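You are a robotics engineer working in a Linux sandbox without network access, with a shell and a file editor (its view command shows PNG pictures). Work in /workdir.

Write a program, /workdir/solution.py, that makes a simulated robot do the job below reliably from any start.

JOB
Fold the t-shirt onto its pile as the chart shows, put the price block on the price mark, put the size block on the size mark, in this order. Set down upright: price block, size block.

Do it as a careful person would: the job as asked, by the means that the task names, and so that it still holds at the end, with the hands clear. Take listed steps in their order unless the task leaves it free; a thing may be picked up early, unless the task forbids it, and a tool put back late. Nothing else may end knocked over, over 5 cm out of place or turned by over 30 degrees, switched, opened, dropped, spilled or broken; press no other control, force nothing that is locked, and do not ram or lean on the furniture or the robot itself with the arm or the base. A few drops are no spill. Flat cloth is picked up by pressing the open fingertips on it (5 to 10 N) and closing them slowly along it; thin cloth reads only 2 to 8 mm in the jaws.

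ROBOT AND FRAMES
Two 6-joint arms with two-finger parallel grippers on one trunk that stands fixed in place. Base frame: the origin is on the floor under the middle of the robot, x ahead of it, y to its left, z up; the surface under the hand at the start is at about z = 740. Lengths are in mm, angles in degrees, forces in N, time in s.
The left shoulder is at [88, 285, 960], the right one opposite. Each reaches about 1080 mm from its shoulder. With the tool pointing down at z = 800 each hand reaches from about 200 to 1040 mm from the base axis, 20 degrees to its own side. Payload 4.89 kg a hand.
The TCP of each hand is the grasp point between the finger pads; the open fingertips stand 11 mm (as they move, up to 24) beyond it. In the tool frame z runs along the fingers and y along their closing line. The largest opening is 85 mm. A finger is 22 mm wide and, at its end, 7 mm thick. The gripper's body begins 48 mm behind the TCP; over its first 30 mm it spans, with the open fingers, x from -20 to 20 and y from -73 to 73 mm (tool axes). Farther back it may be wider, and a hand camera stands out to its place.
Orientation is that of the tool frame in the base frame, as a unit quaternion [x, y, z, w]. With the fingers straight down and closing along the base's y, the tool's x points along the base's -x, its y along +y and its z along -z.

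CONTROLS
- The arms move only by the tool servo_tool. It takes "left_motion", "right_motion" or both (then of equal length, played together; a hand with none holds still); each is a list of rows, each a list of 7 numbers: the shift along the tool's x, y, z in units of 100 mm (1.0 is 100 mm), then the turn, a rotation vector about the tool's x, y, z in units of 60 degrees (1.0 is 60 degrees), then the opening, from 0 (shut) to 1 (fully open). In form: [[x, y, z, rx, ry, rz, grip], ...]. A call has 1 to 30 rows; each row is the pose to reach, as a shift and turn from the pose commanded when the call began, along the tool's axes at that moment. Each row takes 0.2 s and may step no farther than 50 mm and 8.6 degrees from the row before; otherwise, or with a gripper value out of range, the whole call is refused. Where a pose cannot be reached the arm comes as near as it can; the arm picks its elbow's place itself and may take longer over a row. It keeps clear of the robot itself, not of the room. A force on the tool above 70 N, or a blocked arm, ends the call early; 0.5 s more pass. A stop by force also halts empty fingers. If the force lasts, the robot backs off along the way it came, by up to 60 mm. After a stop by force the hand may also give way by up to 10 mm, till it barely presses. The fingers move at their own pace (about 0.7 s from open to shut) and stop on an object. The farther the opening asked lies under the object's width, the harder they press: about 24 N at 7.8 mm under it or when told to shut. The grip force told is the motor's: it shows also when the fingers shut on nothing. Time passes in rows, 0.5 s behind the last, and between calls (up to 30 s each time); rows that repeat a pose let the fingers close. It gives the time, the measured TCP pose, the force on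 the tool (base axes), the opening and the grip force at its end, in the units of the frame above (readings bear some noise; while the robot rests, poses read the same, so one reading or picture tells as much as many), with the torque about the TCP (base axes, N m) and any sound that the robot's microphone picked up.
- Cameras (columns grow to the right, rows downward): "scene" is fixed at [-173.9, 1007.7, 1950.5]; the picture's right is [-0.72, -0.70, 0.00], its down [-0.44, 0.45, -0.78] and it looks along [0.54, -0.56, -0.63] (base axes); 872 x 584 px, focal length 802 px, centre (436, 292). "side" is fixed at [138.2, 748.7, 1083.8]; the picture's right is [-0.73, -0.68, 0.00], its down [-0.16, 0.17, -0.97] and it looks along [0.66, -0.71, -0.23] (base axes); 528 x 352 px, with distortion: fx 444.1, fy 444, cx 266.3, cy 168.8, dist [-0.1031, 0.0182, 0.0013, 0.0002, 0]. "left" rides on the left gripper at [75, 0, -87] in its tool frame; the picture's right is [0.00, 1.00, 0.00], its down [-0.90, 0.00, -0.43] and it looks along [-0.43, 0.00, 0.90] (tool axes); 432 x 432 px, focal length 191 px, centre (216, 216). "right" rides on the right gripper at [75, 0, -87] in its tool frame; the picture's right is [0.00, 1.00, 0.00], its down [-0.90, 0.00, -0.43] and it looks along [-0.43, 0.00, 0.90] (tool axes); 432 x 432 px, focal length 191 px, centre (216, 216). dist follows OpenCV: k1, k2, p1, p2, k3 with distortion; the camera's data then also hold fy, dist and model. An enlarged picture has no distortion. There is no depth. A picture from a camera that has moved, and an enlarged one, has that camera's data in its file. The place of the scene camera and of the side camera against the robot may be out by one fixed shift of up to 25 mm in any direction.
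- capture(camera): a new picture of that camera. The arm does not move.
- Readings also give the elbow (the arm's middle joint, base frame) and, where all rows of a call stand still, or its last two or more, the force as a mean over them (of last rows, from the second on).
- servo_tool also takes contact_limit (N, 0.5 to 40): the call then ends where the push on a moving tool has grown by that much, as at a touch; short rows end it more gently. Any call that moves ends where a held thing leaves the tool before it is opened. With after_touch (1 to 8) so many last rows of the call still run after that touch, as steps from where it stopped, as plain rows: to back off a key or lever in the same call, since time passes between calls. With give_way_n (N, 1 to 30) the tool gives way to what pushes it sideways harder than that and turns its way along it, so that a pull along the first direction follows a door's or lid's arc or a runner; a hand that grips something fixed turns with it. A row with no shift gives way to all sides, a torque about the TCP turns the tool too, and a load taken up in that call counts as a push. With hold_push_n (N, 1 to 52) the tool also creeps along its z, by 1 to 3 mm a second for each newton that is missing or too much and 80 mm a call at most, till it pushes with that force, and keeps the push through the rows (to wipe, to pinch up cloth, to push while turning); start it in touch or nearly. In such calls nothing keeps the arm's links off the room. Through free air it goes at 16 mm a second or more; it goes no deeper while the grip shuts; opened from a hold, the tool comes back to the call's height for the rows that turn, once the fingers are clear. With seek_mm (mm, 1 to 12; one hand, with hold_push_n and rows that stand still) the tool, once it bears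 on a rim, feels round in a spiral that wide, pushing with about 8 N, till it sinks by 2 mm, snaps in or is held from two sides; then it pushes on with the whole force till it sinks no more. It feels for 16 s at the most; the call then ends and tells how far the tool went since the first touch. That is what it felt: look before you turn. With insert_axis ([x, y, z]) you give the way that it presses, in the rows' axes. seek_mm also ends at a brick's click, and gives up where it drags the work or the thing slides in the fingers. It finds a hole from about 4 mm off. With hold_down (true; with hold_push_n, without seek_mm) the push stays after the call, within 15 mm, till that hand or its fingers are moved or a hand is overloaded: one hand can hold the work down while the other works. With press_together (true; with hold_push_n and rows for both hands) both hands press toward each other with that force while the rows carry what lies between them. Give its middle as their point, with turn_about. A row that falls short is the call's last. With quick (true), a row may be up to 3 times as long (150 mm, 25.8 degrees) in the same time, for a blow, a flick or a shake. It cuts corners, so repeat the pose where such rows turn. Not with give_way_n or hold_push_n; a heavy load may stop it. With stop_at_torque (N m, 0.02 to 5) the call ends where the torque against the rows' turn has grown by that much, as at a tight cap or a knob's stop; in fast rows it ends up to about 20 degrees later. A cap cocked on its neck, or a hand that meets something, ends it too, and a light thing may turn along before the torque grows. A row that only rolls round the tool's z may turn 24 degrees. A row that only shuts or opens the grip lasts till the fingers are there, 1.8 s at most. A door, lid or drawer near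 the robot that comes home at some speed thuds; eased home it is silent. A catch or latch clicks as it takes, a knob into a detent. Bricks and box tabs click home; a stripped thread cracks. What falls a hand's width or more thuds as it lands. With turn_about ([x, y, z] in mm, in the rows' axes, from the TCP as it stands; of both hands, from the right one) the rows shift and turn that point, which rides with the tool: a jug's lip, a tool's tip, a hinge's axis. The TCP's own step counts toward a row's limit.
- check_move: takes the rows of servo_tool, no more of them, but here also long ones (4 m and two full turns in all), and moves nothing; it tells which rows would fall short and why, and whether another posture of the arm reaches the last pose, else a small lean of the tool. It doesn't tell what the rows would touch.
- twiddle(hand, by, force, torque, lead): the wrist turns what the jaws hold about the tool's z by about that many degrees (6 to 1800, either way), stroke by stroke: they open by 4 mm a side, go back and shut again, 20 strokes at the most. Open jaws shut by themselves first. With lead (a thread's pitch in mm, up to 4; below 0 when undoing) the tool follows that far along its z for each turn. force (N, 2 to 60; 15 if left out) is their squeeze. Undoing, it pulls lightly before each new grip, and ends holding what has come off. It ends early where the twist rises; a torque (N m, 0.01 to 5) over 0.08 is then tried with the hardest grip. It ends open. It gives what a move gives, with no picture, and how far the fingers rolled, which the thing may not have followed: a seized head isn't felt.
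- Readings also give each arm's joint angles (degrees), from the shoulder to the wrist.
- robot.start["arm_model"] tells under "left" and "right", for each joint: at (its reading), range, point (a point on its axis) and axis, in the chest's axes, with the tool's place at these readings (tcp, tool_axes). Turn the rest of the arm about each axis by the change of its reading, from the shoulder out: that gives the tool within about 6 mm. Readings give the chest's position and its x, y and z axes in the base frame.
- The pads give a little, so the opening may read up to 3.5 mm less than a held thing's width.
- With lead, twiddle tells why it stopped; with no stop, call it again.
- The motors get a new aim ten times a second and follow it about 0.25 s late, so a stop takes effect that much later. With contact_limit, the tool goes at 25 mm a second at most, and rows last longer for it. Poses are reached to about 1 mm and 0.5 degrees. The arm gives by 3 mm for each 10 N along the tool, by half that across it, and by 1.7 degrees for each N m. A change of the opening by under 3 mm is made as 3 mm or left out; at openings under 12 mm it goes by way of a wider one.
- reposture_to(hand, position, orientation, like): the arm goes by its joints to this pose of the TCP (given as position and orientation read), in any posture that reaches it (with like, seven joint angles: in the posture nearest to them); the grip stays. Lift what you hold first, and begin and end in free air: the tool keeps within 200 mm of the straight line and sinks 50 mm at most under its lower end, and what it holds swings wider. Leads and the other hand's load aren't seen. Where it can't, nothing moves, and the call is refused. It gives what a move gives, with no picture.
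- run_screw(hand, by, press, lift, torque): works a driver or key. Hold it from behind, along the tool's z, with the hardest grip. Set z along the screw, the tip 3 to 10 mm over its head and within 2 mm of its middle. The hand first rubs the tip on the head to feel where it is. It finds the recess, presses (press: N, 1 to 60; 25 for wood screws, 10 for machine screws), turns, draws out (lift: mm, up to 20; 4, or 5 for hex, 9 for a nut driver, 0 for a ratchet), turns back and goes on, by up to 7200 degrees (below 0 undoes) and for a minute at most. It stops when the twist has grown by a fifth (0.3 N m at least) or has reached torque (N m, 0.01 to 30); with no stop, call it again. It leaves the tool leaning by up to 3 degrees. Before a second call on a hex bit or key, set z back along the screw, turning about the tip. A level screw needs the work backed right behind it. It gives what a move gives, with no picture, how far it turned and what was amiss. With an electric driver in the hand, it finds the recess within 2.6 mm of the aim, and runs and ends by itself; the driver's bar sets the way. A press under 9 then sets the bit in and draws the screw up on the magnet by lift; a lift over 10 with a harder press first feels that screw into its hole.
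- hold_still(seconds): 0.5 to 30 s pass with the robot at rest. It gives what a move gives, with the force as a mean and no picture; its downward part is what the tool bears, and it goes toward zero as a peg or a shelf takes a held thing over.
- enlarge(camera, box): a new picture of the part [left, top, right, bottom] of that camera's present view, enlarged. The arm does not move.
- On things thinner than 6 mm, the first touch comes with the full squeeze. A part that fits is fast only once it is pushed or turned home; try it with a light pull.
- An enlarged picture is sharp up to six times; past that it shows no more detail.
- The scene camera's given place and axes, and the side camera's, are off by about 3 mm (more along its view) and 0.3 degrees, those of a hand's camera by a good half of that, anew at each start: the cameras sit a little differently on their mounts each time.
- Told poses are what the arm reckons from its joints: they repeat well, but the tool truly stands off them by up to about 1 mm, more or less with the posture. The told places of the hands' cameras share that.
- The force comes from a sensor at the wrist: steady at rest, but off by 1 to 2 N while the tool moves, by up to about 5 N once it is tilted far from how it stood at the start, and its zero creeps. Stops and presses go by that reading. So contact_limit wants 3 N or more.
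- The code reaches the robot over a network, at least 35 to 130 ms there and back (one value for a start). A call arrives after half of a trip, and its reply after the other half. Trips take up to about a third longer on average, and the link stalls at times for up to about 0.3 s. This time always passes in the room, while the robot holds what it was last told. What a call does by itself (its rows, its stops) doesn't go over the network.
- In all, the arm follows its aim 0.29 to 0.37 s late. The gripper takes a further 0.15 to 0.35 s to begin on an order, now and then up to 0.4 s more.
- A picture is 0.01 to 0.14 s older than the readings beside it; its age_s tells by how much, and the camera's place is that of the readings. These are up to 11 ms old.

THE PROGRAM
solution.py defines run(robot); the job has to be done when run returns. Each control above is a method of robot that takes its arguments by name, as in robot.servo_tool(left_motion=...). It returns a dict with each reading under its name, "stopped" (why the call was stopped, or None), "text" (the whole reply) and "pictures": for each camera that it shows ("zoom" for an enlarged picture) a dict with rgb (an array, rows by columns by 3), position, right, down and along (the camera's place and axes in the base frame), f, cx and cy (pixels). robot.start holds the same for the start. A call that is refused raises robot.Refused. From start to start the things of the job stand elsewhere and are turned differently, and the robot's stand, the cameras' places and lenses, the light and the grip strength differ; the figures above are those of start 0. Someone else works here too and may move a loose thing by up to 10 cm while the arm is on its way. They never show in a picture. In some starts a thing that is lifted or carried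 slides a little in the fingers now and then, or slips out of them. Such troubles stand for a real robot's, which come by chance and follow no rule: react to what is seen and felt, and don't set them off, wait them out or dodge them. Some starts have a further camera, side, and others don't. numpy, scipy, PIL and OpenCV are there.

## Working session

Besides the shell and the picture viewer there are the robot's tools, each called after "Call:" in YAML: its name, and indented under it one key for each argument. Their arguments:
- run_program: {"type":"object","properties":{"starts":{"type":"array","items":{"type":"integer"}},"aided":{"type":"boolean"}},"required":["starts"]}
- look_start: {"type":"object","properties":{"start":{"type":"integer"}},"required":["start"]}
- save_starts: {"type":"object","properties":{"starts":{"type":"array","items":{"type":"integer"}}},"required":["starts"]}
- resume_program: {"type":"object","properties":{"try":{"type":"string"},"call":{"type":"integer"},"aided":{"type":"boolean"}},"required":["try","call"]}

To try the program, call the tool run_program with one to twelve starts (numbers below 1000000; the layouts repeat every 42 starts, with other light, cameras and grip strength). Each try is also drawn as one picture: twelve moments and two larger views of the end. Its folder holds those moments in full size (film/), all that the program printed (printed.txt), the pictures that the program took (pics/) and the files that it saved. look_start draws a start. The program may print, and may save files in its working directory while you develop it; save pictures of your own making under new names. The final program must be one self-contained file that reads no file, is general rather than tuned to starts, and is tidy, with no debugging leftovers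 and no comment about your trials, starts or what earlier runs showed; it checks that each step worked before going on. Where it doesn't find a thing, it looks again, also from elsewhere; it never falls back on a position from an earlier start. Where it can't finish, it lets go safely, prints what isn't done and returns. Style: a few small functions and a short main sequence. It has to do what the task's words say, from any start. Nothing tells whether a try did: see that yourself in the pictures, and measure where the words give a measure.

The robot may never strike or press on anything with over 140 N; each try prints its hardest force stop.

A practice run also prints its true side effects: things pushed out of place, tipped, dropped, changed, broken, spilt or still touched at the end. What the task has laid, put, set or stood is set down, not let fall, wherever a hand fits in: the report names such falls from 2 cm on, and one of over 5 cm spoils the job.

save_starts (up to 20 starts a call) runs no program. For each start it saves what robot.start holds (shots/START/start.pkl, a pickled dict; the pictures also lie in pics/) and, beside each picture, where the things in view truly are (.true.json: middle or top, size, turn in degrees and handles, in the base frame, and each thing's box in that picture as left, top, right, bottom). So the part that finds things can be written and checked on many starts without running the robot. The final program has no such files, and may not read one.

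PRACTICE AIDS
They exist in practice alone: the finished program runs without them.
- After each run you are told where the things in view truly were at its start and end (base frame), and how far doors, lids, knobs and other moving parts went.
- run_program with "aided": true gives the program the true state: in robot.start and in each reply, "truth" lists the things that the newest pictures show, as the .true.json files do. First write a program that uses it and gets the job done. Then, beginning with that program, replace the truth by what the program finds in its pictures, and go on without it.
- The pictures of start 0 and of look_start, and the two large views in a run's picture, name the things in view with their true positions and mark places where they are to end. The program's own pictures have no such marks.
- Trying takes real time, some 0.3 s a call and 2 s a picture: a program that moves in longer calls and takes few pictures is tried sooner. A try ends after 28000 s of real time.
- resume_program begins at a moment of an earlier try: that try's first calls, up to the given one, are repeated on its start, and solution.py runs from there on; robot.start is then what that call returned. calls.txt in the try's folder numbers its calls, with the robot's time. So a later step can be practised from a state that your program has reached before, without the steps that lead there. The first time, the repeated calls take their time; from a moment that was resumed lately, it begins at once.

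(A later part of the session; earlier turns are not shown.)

View /workdir/dev/sheet.png

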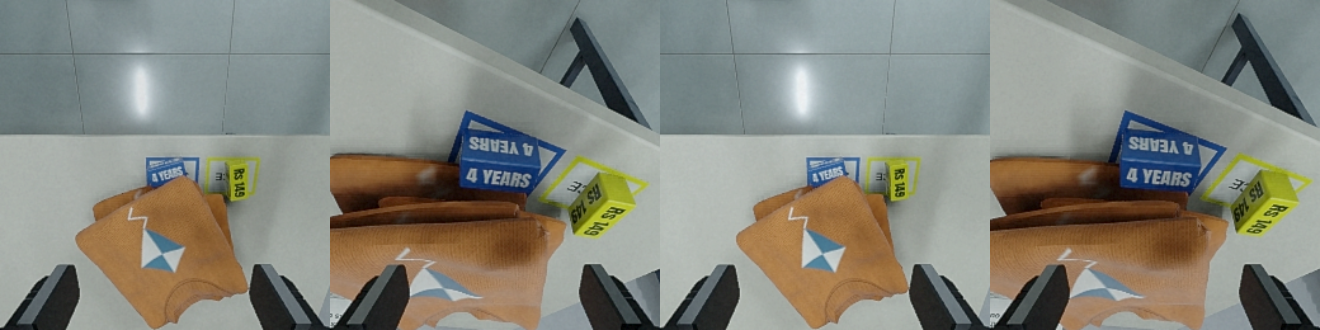

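```bash
cd /workdir; cat dev/mk.sh; wc -l src/*; cat src/a_head.py src/b_vision.py
```

```text
#!/bin/bash
# mk.sh [extra files in dev]  -> solution.py
cd /workdir; cat src/[a-f]_*.py > solution.py
for f in "$@"; do cat dev/$f >> solution.py; done
  112 src/a_head.py
  161 src/b_vision.py
  135 src/c_arms.py
  258 src/d_cloth.py
  138 src/e_blocks.py
   26 src/f_main.py
  830 total
"""Fold a t-shirt onto its pile as the chart shows, then set the price and size blocks on their marks.

Lengths are in mm, angles in degrees and forces in N. A height called z counts from the table top.
"""
from collections import namedtuple
from contextlib import contextmanager

import cv2
import numpy as np
from scipy import ndimage, optimize
from scipy.spatial.transform import Rotation

TABLE = 740.0
X, Y, UP = np.eye(3)
ARM_BASE = {"left": (60, 420), "right": (60, -420)}
PARKING = {"left": (560, 170, 1000), "right": (600, -520, 1000)}
OPEN = 85.0
TRIES = 6

# The flat shirt's left half as (distance from the hem, distance from the middle).
HALF_SHIRT = [(0, 0), (0, 164), (261, 167), (248, 204), (336, 259), (344, 252), (398, 160),
              (434, 68), (446, 53), (433, 20), (431, 0)]
# The same for a folded shirt, from its centre.
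HALF_FOLDED = [(-112, 0), (-110, 60), (-105, 80), (-92, 85), (0, 88), (87, 90), (97, 62), (109, 49),
               (99, 22), (96, 0)]
PILE = (224, 182, 62)
HALF_WIDTH = 90
BLOCK = (55, 28, 34)
CARRY_HEIGHT = 6
MARK = (62, 84)
COLOUR = {"price": "yellow", "size": "blue"}

# Plan views have one pixel a millimetre, with rows along x and columns along y.
PLAN_CORNER, PLAN_SIZE = np.array([480, -900]), (720, 1500)

Pose = namedtuple("Pose", "position rotation opening")

# Where a side is pinched: the point of the edge, the edge's direction, how far in the inner pad
# stands, the tool's tilt, and the distance from the shirt's middle of the line that it swings round.
Hold = namedtuple("Hold", "edge yaw depth tilt crease")
LEFT, RIGHT = 1, -1
HOLDS = {LEFT: {"left": Hold((14, 167), 0, 28, 47, 89), "right": Hold((341, 261), -13, 30, 22, 104)},
         RIGHT: {"left": Hold((22, 167), 0, 28, 25, 88), "right": Hold((349, 248), -35, 28, 0, 102)}}
# Where the hands press to slide the shirt before each fold, as (along, to the left, tilt).
SPOTS = {LEFT: {"left": (50, 30, 35), "right": (310, -150, 20)},
         RIGHT: {"left": (34, 50, 35), "right": (330, -150, 20)},
         "hem": {"left": (40, -55, 30), "right": (400, -50, 5)}}
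# Where the hands take the hem, and the folded shirt's open end, as (to the left, tilt).
HEM_GRIPS = {"left": (-70, 35), "right": (66, 5)}
END_GRIPS = {"left": (70, 28), "right": (-70, -10)}
OVERHANG = 50


class Unfinished(Exception):
    """A step could not be done."""


class Mishap(Unfinished):
    """A move went wrong; the step may be tried again."""


# ---------------------------------------------------------------- geometry

def turn(axis, angle):
    return Rotation.from_rotvec(np.asarray(axis) * angle, degrees=True).as_matrix()


def wrapped(angle):
    return (angle + 180) % 360 - 180


class Frame:
    """A place and heading on the table. Called with (along, to the left, z), it gives that point."""

    def __init__(self, origin, yaw=0.0):
        self.origin, self.yaw = np.array([origin[0], origin[1], TABLE]), float(yaw)
        self.axes = turn(UP, yaw)

    def __call__(self, along, left=0.0, z=0.0):
        return self.origin + self.axes @ (along, left, z)

    def moved(self, along, left=0.0, yaw=0.0):
        return Frame(self(along, left), self.yaw + yaw)

    def toward(self, other, share):
        return Frame(self.origin + share * (other.origin - self.origin), self.yaw + share * (other.yaw - self.yaw))

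    def to_base(self, points):
        return np.asarray(points) @ self.axes[:2, :2].T + self.origin[:2]

    def to_local(self, points):
        return (np.asarray(points)[..., :2] - self.origin[:2]) @ self.axes[:2, :2]


def trace(corners, step=4):
    """Evenly spaced points along a line through the corners."""
    corners = np.array(corners, float)
    run = np.r_[0, np.cumsum(np.linalg.norm(np.diff(corners, axis=0), axis=1))]
    return np.column_stack([np.interp(np.arange(0, run[-1], step), run, c) for c in corners.T])


def rectangle(length, width, step=4):
    return trace(np.array([(1, 1), (1, -1), (-1, -1), (-1, 1), (1, 1)]) * (length / 2, width / 2), step)


def mirrored(half):
    return trace(half + [(along, -left) for along, left in half[::-1]])


SHIRT, FOLDED = mirrored(HALF_SHIRT), mirrored(HALF_FOLDED)


# ---------------------------------------------------------------- reading pictures

def plan_view(picture, z=0.0):
    """The picture laid onto the level plane at height z, balanced so that the table is white."""
    rgb = cv2.GaussianBlur(picture["rgb"].astype(np.float32), (0, 0), 0.7) + 2
    lens = [[picture["f"], 0, picture["cx"] - 0.5], [0, picture["f"], picture["cy"] - 0.5], [0, 0, 1]]
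    axes = np.array([picture["right"], picture["down"], picture["along"]])
    corner = np.array([*PLAN_CORNER, TABLE + z]) - picture["position"]
    plan = cv2.warpPerspective(rgb, lens @ axes @ np.column_stack([Y, X, corner]), PLAN_SIZE[::-1],
                               flags=cv2.INTER_LINEAR | cv2.WARP_INVERSE_MAP)
    sample = plan[::6, ::6].reshape(-1, 3)
    pale = sample[(np.ptp(sample, axis=1) < 0.3 * sample.mean(axis=1)) & (sample.min(axis=1) > 50)]
    return plan / (np.median(pale, axis=0) if len(pale) > 50 else 160)


def coloured(plan, colour, strength=0.27):
    red, green, blue = np.moveaxis(plan, 2, 0)
    if colour == "orange":
        return (red - blue > strength * (red + blue)) & (green < 0.82 * red) & (red > 0.12)
    if colour == "yellow":
        return (green - blue > strength * (green + blue)) & (green > 0.88 * red) & (green > 0.15)
    return (blue - red > strength * (blue + red)) & (blue > 1.1 * green) & (blue > 0.2)


def morph(mask, operation, size):
    disc = cv2.getStructuringElement(cv2.MORPH_ELLIPSE, (size, size))
    return cv2.morphologyEx(mask.astype(np.uint8), operation, disc).astype(bool)


def bulk(mask):
    """The mask without its thin lines."""
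    return morph(morph(mask, cv2.MORPH_CLOSE, 9), cv2.MORPH_OPEN, 15)


def patches(mask, least_area):
    """The outlines, in base x and y, of the mask's larger patches."""
    found = cv2.findContours(mask.astype(np.uint8), cv2.RETR_EXTERNAL, cv2.CHAIN_APPROX_NONE)[0]
    return [c[:, 0, ::-1] + PLAN_CORNER.astype(float) for c in found if cv2.contourArea(c) > least_area]


def filled(outline):
    corners = np.round(outline - PLAN_CORNER)[:, ::-1].astype(np.int32)
    return cv2.fillPoly(np.zeros(PLAN_SIZE, np.uint8), [corners], 1).astype(bool)


def middle(outline):
    return np.argwhere(filled(outline)).mean(axis=0) + PLAN_CORNER


def sample(image, points):
    return ndimage.map_coordinates(image, (points - PLAN_CORNER).T, order=1, mode="nearest")


def cloth_outline(plan, near):
    """The outline of the orange patch nearest to a point, or None."""
    outlines = patches(morph(coloured(plan, "orange"), cv2.MORPH_OPEN, 7), 15000)
    return min(outlines, key=lambda o: np.linalg.norm(middle(o) - near[:2]), default=None)


def fit_shape(outline, shape, guesses):
    """The frame that lays the shape's points onto the outline, and the share of them that lie on it."""
    inside = filled(outline)
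    distance = ndimage.distance_transform_edt(~inside) - ndimage.distance_transform_edt(inside)

    def misses(shift, frame):
        return sample(distance, frame.moved(*shift).to_base(shape))

    fits = []
    for frame in guesses:
        for scale in (20, 3):
            frame = frame.moved(*optimize.least_squares(misses, np.zeros(3), args=(frame,), loss="cauchy",
                                                        f_scale=scale, x_scale=(4, 4, 1)).x)
        fits.append((frame, np.mean(abs(misses((0, 0, 0), frame)) < 10)))
    return max(fits, key=lambda fit: fit[1])


def table_edge(picture):
    """The x of the table's near edge: the colour step that runs right across the picture."""
    plan = plan_view(picture)[:260, ::5]
    usable = ndimage.binary_erosion((plan.min(axis=2) > 0.1) & ~coloured(plan, "orange"), np.ones((27, 1)))
    step = np.linalg.norm(ndimage.gaussian_filter1d(np.log(plan + 0.05), 3, axis=0, order=1), axis=2)
    return PLAN_CORNER[0] + int(np.argmax(np.percentile(step * usable, 85, axis=1)))


def find_shirt(picture, guess):
    """The frame at the middle of the hem, and the cloth's outline; None unless the right half lies flat."""
    outline = cloth_outline(plan_view(picture, 3), guess(220))
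    if outline is None:
        return None
    yaws = guess.yaw + np.array([0, -20, 20, -40, 40])
    guesses = [Frame(middle(outline), yaw).moved(-230) for yaw in yaws]
    frame, share = fit_shape(outline, SHIRT[SHIRT[:, 1] < 60], guesses)
    return (frame, outline) if share > 0.7 else None


def find_band(picture, guess, z):
    """Cloth with folded sides: the frame at the middle of its near end, its length and its width; or None."""
    outline = cloth_outline(plan_view(picture, z), guess(110))
    if outline is None:
        return None
    frame = guess
    for _ in range(3):
        along, left = frame.to_local(outline).T
        across = left - (left.min() + left.max()) / 2
        flank = (along > along.min() + 25) & (along < along.max() - 45)
        sides = [np.polyfit(along[flank & half], left[flank & half], 1) for half in (across > 0, across < 0)]
        start = np.median(along[(along < along.min() + 25) & (abs(across) < 70)])
        axis = np.mean(sides, axis=0)
        frame = frame.moved(start, np.polyval(axis, start), np.degrees(np.arctan(axis[0])))
    length = along.max() - start
    return frame, length, np.polyval(sides[0] - sides[1], length / 2)


def find_pile(picture, z=PILE[2] - 10):
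    """The frame at the pile's centre, heading for its collars, or None."""
    mask = ndimage.binary_fill_holes(morph(coloured(plan_view(picture, z), "orange"), cv2.MORPH_CLOSE, 9))
    fits = [fit_shape(outline, FOLDED, [Frame(middle(outline), yaw) for yaw in (0, -25, 25)])
            for outline in patches(morph(mask, cv2.MORPH_OPEN, 15), 30000)]
    frame, share = max(fits, key=lambda fit: fit[1], default=(None, 0))
    return frame if share > 0.65 else None


def find_mark(picture, name):
    """The frame at the centre of a mark, of which a part may be hidden; or None."""
    mask = coloured(plan_view(picture), COLOUR[name], 0.15)
    mask &= ~morph(bulk(mask), cv2.MORPH_DILATE, 7)
    border = np.pad(np.zeros(np.subtract(MARK, 10), np.float32), 5, constant_values=1)
    score = cv2.GaussianBlur(cv2.filter2D(mask.astype(np.float32), -1, border / border.sum()), (0, 0), 1.5)
    best = np.unravel_index(np.argmax(score), score.shape)
    return Frame(best + PLAN_CORNER) if score[best] > 0.2 else None


def find_block(picture, name, mark):
    """The block's frame, heading along its long side, or None.

    Its footprint is what its silhouettes at table height and at the height of its top have in common.
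    """
    plan, camera = plan_view(picture), np.array(picture["position"])
    on_cloth = ndimage.binary_fill_holes(morph(coloured(plan, "orange"), cv2.MORPH_CLOSE, 9))
    on_table = filled(mark(0)[:2] + rectangle(600, 680) + (230, 0))
    mask = coloured(plan, COLOUR[name], 0.2) & on_table & ~on_cloth
    outer, inner = (filled(mark.to_base(rectangle(*np.add(MARK, grown)))) for grown in (8, -18))
    fits = [(13, None)]
    for kept in (~outer | inner | bulk(mask), ~outer | inner):
        for outline in patches(morph(mask & kept, cv2.MORPH_CLOSE, 17), 500):
            low = cv2.convexHull(outline.astype(np.float32))
            high = low + (camera[:2] - low) * BLOCK[2] / (camera[2] - TABLE)
            area, shared = cv2.intersectConvexConvex(low, high.astype(np.float32))
            if area > 700:
                centre, size, yaw = cv2.minAreaRect(shared)
                misfit = max(abs(max(size) - BLOCK[0]), abs(min(size) - BLOCK[1]))
                fits.append((misfit, Frame(centre, yaw if size[0] > size[1] else yaw + 90)))
    return min(fits, key=lambda fit: fit[0])[1]


def stands_at(picture, name, place):
    """Whether the block's top shows where it would if the block stood at that place."""
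    top = morph(coloured(plan_view(picture, BLOCK[2]), COLOUR[name], 0.2), cv2.MORPH_CLOSE, 17)
    return top[filled(place.to_base(rectangle(BLOCK[0] - 6, BLOCK[1] - 6)))].mean() > 0.8
```

```bash
cd /workdir; cat src/c_arms.py src/d_cloth.py
```

```text
# ---------------------------------------------------------------- moving the arms

def tool(yaw=0.0, tilt=0.0, roll=0.0):
    """Fingers down, closing across the heading yaw; tilt points them ahead, roll to the left."""
    return turn(UP, yaw) @ turn(X, roll) @ turn(Y, -tilt) @ np.diag([-1.0, 1.0, -1.0])


def finger_length(opening):
    """How far the fingertips stand beyond the TCP."""
    return 11 + 57 * (np.sqrt(1 - (opening / 114 - 0.103) ** 2) - 0.766)


def tips_at(point, rotation, opening=0.0):
    """The pose that brings the lowest edge of the fingertips to a point."""
    lean = np.clip(rotation[2, 0] / 0.14, -1, 1)
    rise = (opening / 2 + 7) * abs(rotation[2, 1]) + 11 * (abs(rotation[2, 0]) - lean * rotation[2, 0])
    return Pose(point + rotation @ (11 * lean, 0, -finger_length(opening)) + rise * UP, rotation, opening)


def shifted(pose, shift, opening=None):
    return Pose(pose.position + shift, pose.rotation, pose.opening if opening is None else opening)


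def between(start, end, share):
    swing = Rotation.from_matrix(end.rotation @ start.rotation.T).as_rotvec(degrees=True)
    return Pose(start.position + share * (end.position - start.position), turn(swing, share) @ start.rotation,
                start.opening + share * (end.opening - start.opening))


def as_row(start, end):
    swing = Rotation.from_matrix(start.rotation.T @ end.rotation).as_rotvec(degrees=True)
    shift = start.rotation.T @ (end.position - start.position)
    return [float(v) for v in (*shift / 100, *swing / 60, np.clip(end.opening / OPEN, 0, 1))]


def row_count(start, end, step):
    row = np.array(as_row(start, end))
    return int(np.ceil(max(1, np.linalg.norm(row[:3]) * 100 / step, np.linalg.norm(row[3:6]) * 60 / 8.3)))


class Arms:
    """Both arms, moved through poses given in the base frame."""

    def __init__(self, robot):
        self.robot, self.reading = robot, robot.start
        self.pose = {hand: self.measured(hand, OPEN) for hand in ARM_BASE}

    def measured(self, hand, opening):
        rotation = Rotation.from_quat(self.reading[hand + "_orientation"]).as_matrix()
        return Pose(np.array(self.reading[hand + "_position"], float), rotation, opening)

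    def grip_width(self, hand):
        return self.reading[hand + "_grip_width"]

    def move(self, ways, step=48, **options):
        """Take each hand through its list of poses, in step with the other."""
        paths = {hand: [self.pose[hand]] for hand in ways}
        for poses in zip(*ways.values()):
            legs = {hand: (paths[hand][-1], pose) for hand, pose in zip(ways, poses)}
            count = max(row_count(*leg, step) for leg in legs.values())
            for hand, leg in legs.items():
                paths[hand] += [between(*leg, (row + 1) / count) for row in range(count)]
        for first in range(1, len(paths[hand]), 30):
            self.play({hand: path[first:first + 30] for hand, path in paths.items()}, options)

    def play(self, paths, options):
        rows = {hand + "_motion": [as_row(self.pose[hand], pose) for pose in path] for hand, path in paths.items()}
        self.reading = self.robot.servo_tool(**rows, **options)
        stopped = self.reading["stopped"]
        for hand, path in paths.items():
            reached = self.measured(hand, path[-1].opening)
            fell_short = (np.linalg.norm(reached.position - path[-1].position) > 1.5
                          and np.linalg.norm(self.reading[hand + "_contact_force"]) < 4)
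            self.pose[hand] = reached if stopped or fell_short or "hold_push_n" in options else path[-1]
        if stopped and "contact_limit" not in options:
            raise Mishap(stopped)

    def shift(self, hands, shift, opening=None, **options):
        self.move({hand: [shifted(self.pose[hand], shift, opening)] for hand in hands}, **options)

    def press(self, hands):
        self.move({hand: [self.pose[hand]] * 5 for hand in hands}, hold_push_n=8)

    def approach(self, ways):
        """Move, and make sure that the hands got there."""
        self.move(ways)
        if not all(self.is_at(hand, way[-1]) for hand, way in ways.items()):
            raise Mishap("a hand could not reach its place")

    def is_at(self, hand, pose):
        return np.linalg.norm(self.pose[hand].position - pose.position) < 6

    def let_go(self):
        """Open the fingers a little where they are, and take the hands up."""
        loose = {hand: shifted(pose, 0, min(OPEN, self.grip_width(hand) + 22)) for hand, pose in self.pose.items()}
        self.move({hand: [pose] * 3 + [shifted(pose, 60 * UP)] for hand, pose in loose.items()})

    def make_way(self, hand, pose):
        """Take one hand to a pose and park the other, in whichever order the arms get past each other."""
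        other = "right" if hand == "left" else "left"
        parked = Pose(np.array(PARKING[other], float), tool(), OPEN)
        for _ in range(2):
            if not self.is_at(other, parked):
                self.move({other: [shifted(self.pose[other], 50 * np.sign(ARM_BASE[other][1]) * Y), parked]})
            if not self.is_at(hand, pose):
                self.move({hand: [pose]})

    def look(self, hand, point, height=330):
        """A picture from above a point."""
        offset = np.array(point[:2]) - (10, 0) - ARM_BASE[hand]
        place = ARM_BASE[hand] + offset * min(1, 790 / np.linalg.norm(offset))
        self.make_way(hand, Pose(np.array([*place, TABLE + height]), tool(), OPEN))
        return self.picture(hand)

    def picture(self, camera):
        return self.robot.capture(camera=camera)["pictures"][camera]

    def find(self, what, finder, hand, point, height=330):
        """What the finder makes of a look at the point, or else of looks from elsewhere."""
        for dx, dy, dz in ((0, 0, 0), (-50, 70, 30), (50, -70, 30), (-60, -130, 60), (0, 150, 60)):
            found = finder(self.look(hand, (point[0] + dx, point[1] + dy), height + dz))
            if found is not None:
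                return found
        raise Unfinished(f"{what} is not to be seen")


@contextmanager
def recovering(arms):
    """After a mishap, let go and carry on; the caller looks at what came of it."""
    try:
        yield
    except Mishap:
        arms.let_go()


# ---------------------------------------------------------------- handling cloth

def slide(arms, frames, spots, thickness=3):
    """Press on the cloth and slide it through the frames: with two hands shut, or with one hand open."""
    def pose(hand, frame, z=0.0):
        along, left, tilt = spots[hand]
        point = frame(along, left, z)
        if len(spots) == 1:
            return tips_at(point, tool(frame.yaw + 180, tilt), OPEN)
        dx, dy = point[:2] - ARM_BASE[hand]
        return tips_at(point, tool(np.degrees(np.arctan2(dy, dx)), tilt))

    arms.approach({hand: [pose(hand, frames[0], thickness + z) for z in (47, 0)] for hand in spots})
    arms.press(spots)
    offset = {hand: arms.pose[hand].position - pose(hand, frames[0]).position for hand in spots}
    arms.move({hand: [shifted(pose(hand, frame), offset[hand]) for frame in frames[1:]] for hand in spots}, step=20)
    arms.shift(spots, 60 * UP)


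def sweep(start, goal):
    """Frames that take the shirt from start to goal, its right hem corner swinging wide of the pile."""
    corner, frames = np.array([0, -167, 0]), []
    bulge = 40 * abs(goal.yaw - start.yaw) / 75
    for share in np.linspace(0, 1, 9):
        place = start(*corner) * (1 - share) + goal(*corner) * share - bulge * np.sin(np.pi * share) * X
        frames.append(Frame(place, start.yaw + share * (goal.yaw - start.yaw)).moved(0, -corner[1]))
    return frames


def check_holding(arms, hands):
    if min(arms.grip_width(hand) for hand in hands) < 0.6:
        raise Mishap("the cloth is not in the fingers")


def pinch(arms, grips, opening=38):
    """Pinch up an edge: the inner pad stays on the cloth while the outer one scrapes in over the edge.

    grips: hand -> (place of the inner pad, yaw, tilt, LEFT or RIGHT for the side on which the edge lies).
    """
    outward = {hand: side * turn(UP, yaw) @ Y for hand, (_, yaw, _, side) in grips.items()}
    arms.approach({hand: [tips_at(point + outward[hand] * opening / 2 + z * UP, tool(yaw, tilt, -3 * side), opening)
                          for z in (40, 2)] for hand, (point, yaw, tilt, side) in grips.items()})
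    arms.press(grips)
    closing = ((0.15, 0.75), (0.4, 0.5), (0.7, 0), (1, 0), (1, 0), (1, 0))
    arms.move({hand: [shifted(arms.pose[hand], -outward[hand] * gone * opening / 2, left * opening)
                      for gone, left in closing] for hand in grips}, hold_push_n=8)
    arms.shift(grips, 9 * UP)
    check_holding(arms, grips)


def release(arms, ends):
    """Open the fingers and comb the pinched edge out flat. ends: hand -> (place, rotation, way to comb)."""
    strokes = ((0, 0), (4, 0), (10, 0), (12, 0), (20, 0), (30, 15), (30, 60))
    arms.move({hand: [tips_at(point + way * ahead + z * UP, rotation, 24) for ahead, z in strokes]
               for hand, (point, rotation, way) in ends.items()})


def side_reach(shirt, outline, side):
    """How far the cloth reaches to one side of the shirt's middle, where each hand works."""
    along, left = shirt.to_local(outline).T
    return {hand: np.max(side * left[abs(along - at) < 30], initial=0) for hand, at in (("left", 50), ("right", 350))}


def unfolded(shirt, outline, side):
    """The hands at whose end this side is not folded in."""
    return [hand for hand, reach in side_reach(shirt, outline, side).items() if reach > HALF_WIDTH + 25]


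def turn_side_over(arms, shirt, outline, side, edge):
    """Pinch a side at its hem and its sleeve, and lay it over like a page."""
    grips, arcs, ends = {}, {}, {}
    for hand in unfolded(shirt, outline, side):
        hold = HOLDS[side][hand]
        spot = np.add(hold.edge, (max(0, edge + 14 - shirt(hold.edge[0], side * hold.edge[1])[0]), 0))
        outward = (turn(UP, hold.yaw) @ Y)[:2]
        rim = shirt.to_local(outline) * (1, side) - spot
        ahead = rim[(abs(rim @ (outward[1], -outward[0])) < 8) & (abs(rim @ outward) < 60)] @ outward
        along, left = spot + (max(ahead, default=0) - hold.depth) * outward
        spare = HALF_WIDTH - side_reach(shirt, outline, -side)[hand]
        crease = hold.crease + (np.clip(spare, -8, 8) / 2 if abs(spare) < 25 else 0)
        grips[hand] = shirt(along, side * left), shirt.yaw + side * hold.yaw, hold.tilt, side
        arcs[hand] = []
        for share in np.linspace(0, 1, 17)[1:]:
            yaw = shirt.yaw + side * hold.yaw * (1 - 2 * share)
            point = shirt(along, side * (crease + (left - crease) * np.cos(share * np.pi)),
                          6 + 6 * share + 0.8 * (left - crease) * np.sin(share * np.pi))
            arcs[hand].append(tips_at(point, tool(yaw, hold.tilt)))
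        ends[hand] = point, tool(yaw, hold.tilt), -side * turn(UP, yaw) @ Y
    pinch(arms, grips)
    arms.move(arcs)
    release(arms, ends)


def see_shirt(arms, guess):
    return arms.find("the t-shirt", lambda picture: find_shirt(picture, guess), "right", guess(220))


def see_fold(arms, shirt):
    """The shirt and its outline after a fold; where its shape no longer tells, its frame stays as it was."""
    def finder(picture):
        outline = cloth_outline(plan_view(picture, 3), shirt(220))
        return None if outline is None else find_shirt(picture, shirt) or (shirt, outline)

    return arms.find("the t-shirt", finder, "right", shirt(220))


def see_band(arms, guess, length, z):
    return arms.find("the t-shirt", lambda picture: find_band(picture, guess, z), "right", guess(length / 2))


def lies_at(frame, goal):
    return np.linalg.norm(frame.origin - goal.origin) < 15 and abs(frame.yaw - goal.yaw) < 5


def fold_side(arms, shirt, outline, side, goal, edge):
    """Slide the shirt to the goal, where both hands reach that side, and fold it in."""
    for _ in range(TRIES):
        if len(unfolded(shirt, outline, side)) == 2 and not lies_at(shirt, goal):
            with recovering(arms):
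                slide(arms, sweep(shirt, goal), SPOTS[side])
            shirt, outline = see_shirt(arms, goal)
        else:
            with recovering(arms):
                turn_side_over(arms, shirt, outline, side, edge)
            shirt, outline = see_fold(arms, shirt)
        if not unfolded(shirt, outline, side):
            return shirt, outline
    raise Unfinished("a side would not fold in")


def collar_end(picture, band):
    """How far along the band its collar lies, or None."""
    outlines = patches(morph(coloured(plan_view(picture, 4), "orange"), cv2.MORPH_OPEN, 7), 3000)
    along, left = band.to_local(np.vstack(outlines or [np.zeros((1, 2))])).T
    return max(along[(abs(left) < 70) & (along > 0)], default=None)


def turn_hem_over(arms, band, length):
    """Bring the hem up to the shoulders, which the lifted hem first draws within the left hand's reach."""
    depth, short, z_end, roll_end = 26, 43, 25, -15

    def carry(way, rolls):
        arms.move({hand: [tips_at(band(along, left, z), tool(band.yaw + 90, tilt, roll))
                          for (along, z), roll in zip(way, rolls)] for hand, (left, tilt) in HEM_GRIPS.items()})

    pinch(arms, {hand: (band(depth, left), band.yaw + 90, tilt, LEFT) for hand, (left, tilt) in HEM_GRIPS.items()})
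    collar = band.origin[1] + 375
    top, apex = collar - 290, collar - (length + short) / 2
    carry([(depth + (top - depth) * t, 6 + 224 * np.sin(t * np.pi / 2)) for t in np.linspace(0, 1, 9)[1:]], [0] * 8)
    carry([(top + (apex - top) * t, 230 - 70 * t * t) for t in np.linspace(0, 1, 6)[1:]], [0] * 5)
    seen = collar_end(arms.picture("right"), band)
    end = (seen if seen is not None and abs(seen - collar) < 70 else collar) - short - depth
    shares = np.linspace(0, 1, 11)[1:]
    carry([(apex + (end - apex) * np.sin(t * np.pi / 2), z_end + (160 - z_end) * np.cos(t * np.pi / 2) * (1 - 0.3 * t))
           for t in shares], roll_end * shares)
    release(arms, {hand: (band(end, left, z_end), tool(band.yaw + 90, tilt, roll_end), band.axes @ X)
                   for hand, (left, tilt) in HEM_GRIPS.items()})


def fold_hem(arms, band, goal):
    """Slide the band to the goal, where both hands reach its hem, and fold it in half."""
    band, length, _ = see_band(arms, band, 440, 6)
    for _ in range(TRIES):
        with recovering(arms):
            if lies_at(band, goal):
                turn_hem_over(arms, band, length)
            else:
                slide(arms, [band, goal], SPOTS["hem"])
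        band, length, _ = see_band(arms, goal, 440, 6)
        if length < PILE[0] + 45:
            return band
    raise Unfinished("the hem would not fold up")


def turn_to_edge(arms, parcel, goal):
    """Turn the folded shirt clear of the table's edge, and draw its open end out over that."""
    goal = goal.moved(100, yaw=-2).moved(-100)  # the cloth lags a little behind the turning hand
    centre, turned = parcel.moved(100), goal.moved(10)
    frames = [centre.toward(turned, share).moved(-100) for share in np.linspace(0, 1, 7)]
    slide(arms, frames + [goal], {"right": (100, 0, 0)}, 12)


def at_corners(steps):
    """Each hand's poses at its corner of the open end. A step is the lower pad's frame and z, roll, opening."""
    def pose(left, tilt, frame, z, roll, opening=0.0):
        rotation = tool(frame.yaw - 90, tilt, roll)
        return Pose(frame(0, left, z) + rotation @ (0, opening / 2, -finger_length(opening)), rotation, opening)

    return {hand: [pose(*grip, *step) for step in steps] for hand, grip in END_GRIPS.items()}


def scoop_up(arms, start):
    """Bring the lower pads up under the overhanging end, and close the upper ones on it."""
    under = ((-65, 120, 50), (-55, -38, 58), (-25, -39, 61), (0, -39, 61))
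    arms.approach(at_corners([(start.moved(ahead), z, roll, OPEN) for ahead, z, roll in under]))
    arms.move(at_corners([(start, 9, 61, OPEN)]), step=12)
    arms.move(at_corners([(start, 9, 61, opening) for opening in (70, 55, 40, 30, 20, 10, 0, 0, 0, 0)]))
    check_holding(arms, END_GRIPS)


def lay_on_pile(arms, start, hang, pile):
    """Lift the shirt till it hangs, and lay it face up, fold first, over the pile's near edge."""
    def carry(steps, **options):
        arms.move(at_corners(steps), **options)
        check_holding(arms, END_GRIPS)

    lifted, fold, high = start.moved(hang - 60), pile.moved(-PILE[0] / 2), PILE[2] + hang + 25
    before, end, z_end = -50, hang - 42, PILE[2] + 28
    shares = np.linspace(0, 1, 11)[1:]
    carry([(start.toward(lifted, t * t), 9 + (hang + 11) * t, 61 - 11 * t) for t in shares])
    carry([(lifted.toward(fold.moved(before), t), min(high, hang + 20 + 400 * t), 50) for t in (*shares, 1, 1)], step=25)
    carry([(fold.moved(before + (end - before) * np.sin(t * np.pi / 2)), z_end + (hang - 63) * np.cos(t * np.pi / 2),
            50 - 5 * t) for t in np.linspace(0, 1, 15)])
    opened = [(fold.moved(end), z_end, 45, opening) for opening in (20, 40, 60, OPEN, OPEN, OPEN)]
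    away = [(fold.moved(end + ahead), z_end + z, 45, OPEN) for ahead, z in ((12, 6), (20, 30), (0, 90))]
    arms.move(at_corners(opened + away))


def turn_onto_pile(arms, parcel, pile, edge, goal_y):
    """Turn the folded shirt over onto the pile; gives the pile's frame."""
    parcel, length, _ = see_band(arms, parcel, PILE[0], 14)
    goal = Frame((edge + length - OVERHANG, goal_y), -180)
    for _ in range(TRIES):
        with recovering(arms):
            if lies_at(parcel, goal):
                pile = arms.find("the pile", find_pile, "left", pile(40))
                hang = parcel.origin[0] - edge + 8 + 70 * abs(parcel.axes[1, 0])
                start = parcel.moved(hang, yaw=180)
                scoop_up(arms, start)
                lay_on_pile(arms, start, hang, pile)
                return pile
            turn_to_edge(arms, parcel, goal)
        parcel = see_band(arms, goal, PILE[0], 14)[0]
    raise Unfinished("the folded shirt could not be picked up")


def check_square(arms, pile):
    """Make sure that no cloth lies far off the edges of the pile."""
    def finder(picture):
        return cloth_outline(plan_view(picture, PILE[2] + 20), pile.origin)

    laid = pile.to_local(arms.find("the folded shirt", finder, "left", pile(60), 360))
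    miss = max(abs(end(laid, axis=0) - end(FOLDED, axis=0)).max() for end in (np.min, np.max))
    if miss > 25:
        raise Unfinished(f"cloth lies {miss:.0f} mm off the edge of the pile")


def fold_shirt(arms, edge, pile):
    clear_y = pile.to_base(FOLDED)[:, 1].min() - 5
    shirt, outline = see_shirt(arms, Frame((edge + 30, -300)))
    shirt, outline = fold_side(arms, shirt, outline, LEFT, Frame((min(edge + 3, 607), min(-400, clear_y - 315))), edge)
    shirt, outline = fold_side(arms, shirt, outline, RIGHT, Frame((edge + 185, min(-130, clear_y - 70)), -75), edge)
    parcel = fold_hem(arms, shirt, Frame((edge + 105, min(-70, clear_y - 60)), -90))
    pile = turn_onto_pile(arms, parcel, pile, edge, min(-150, clear_y - 145))
    check_square(arms, pile)
    return pile
```

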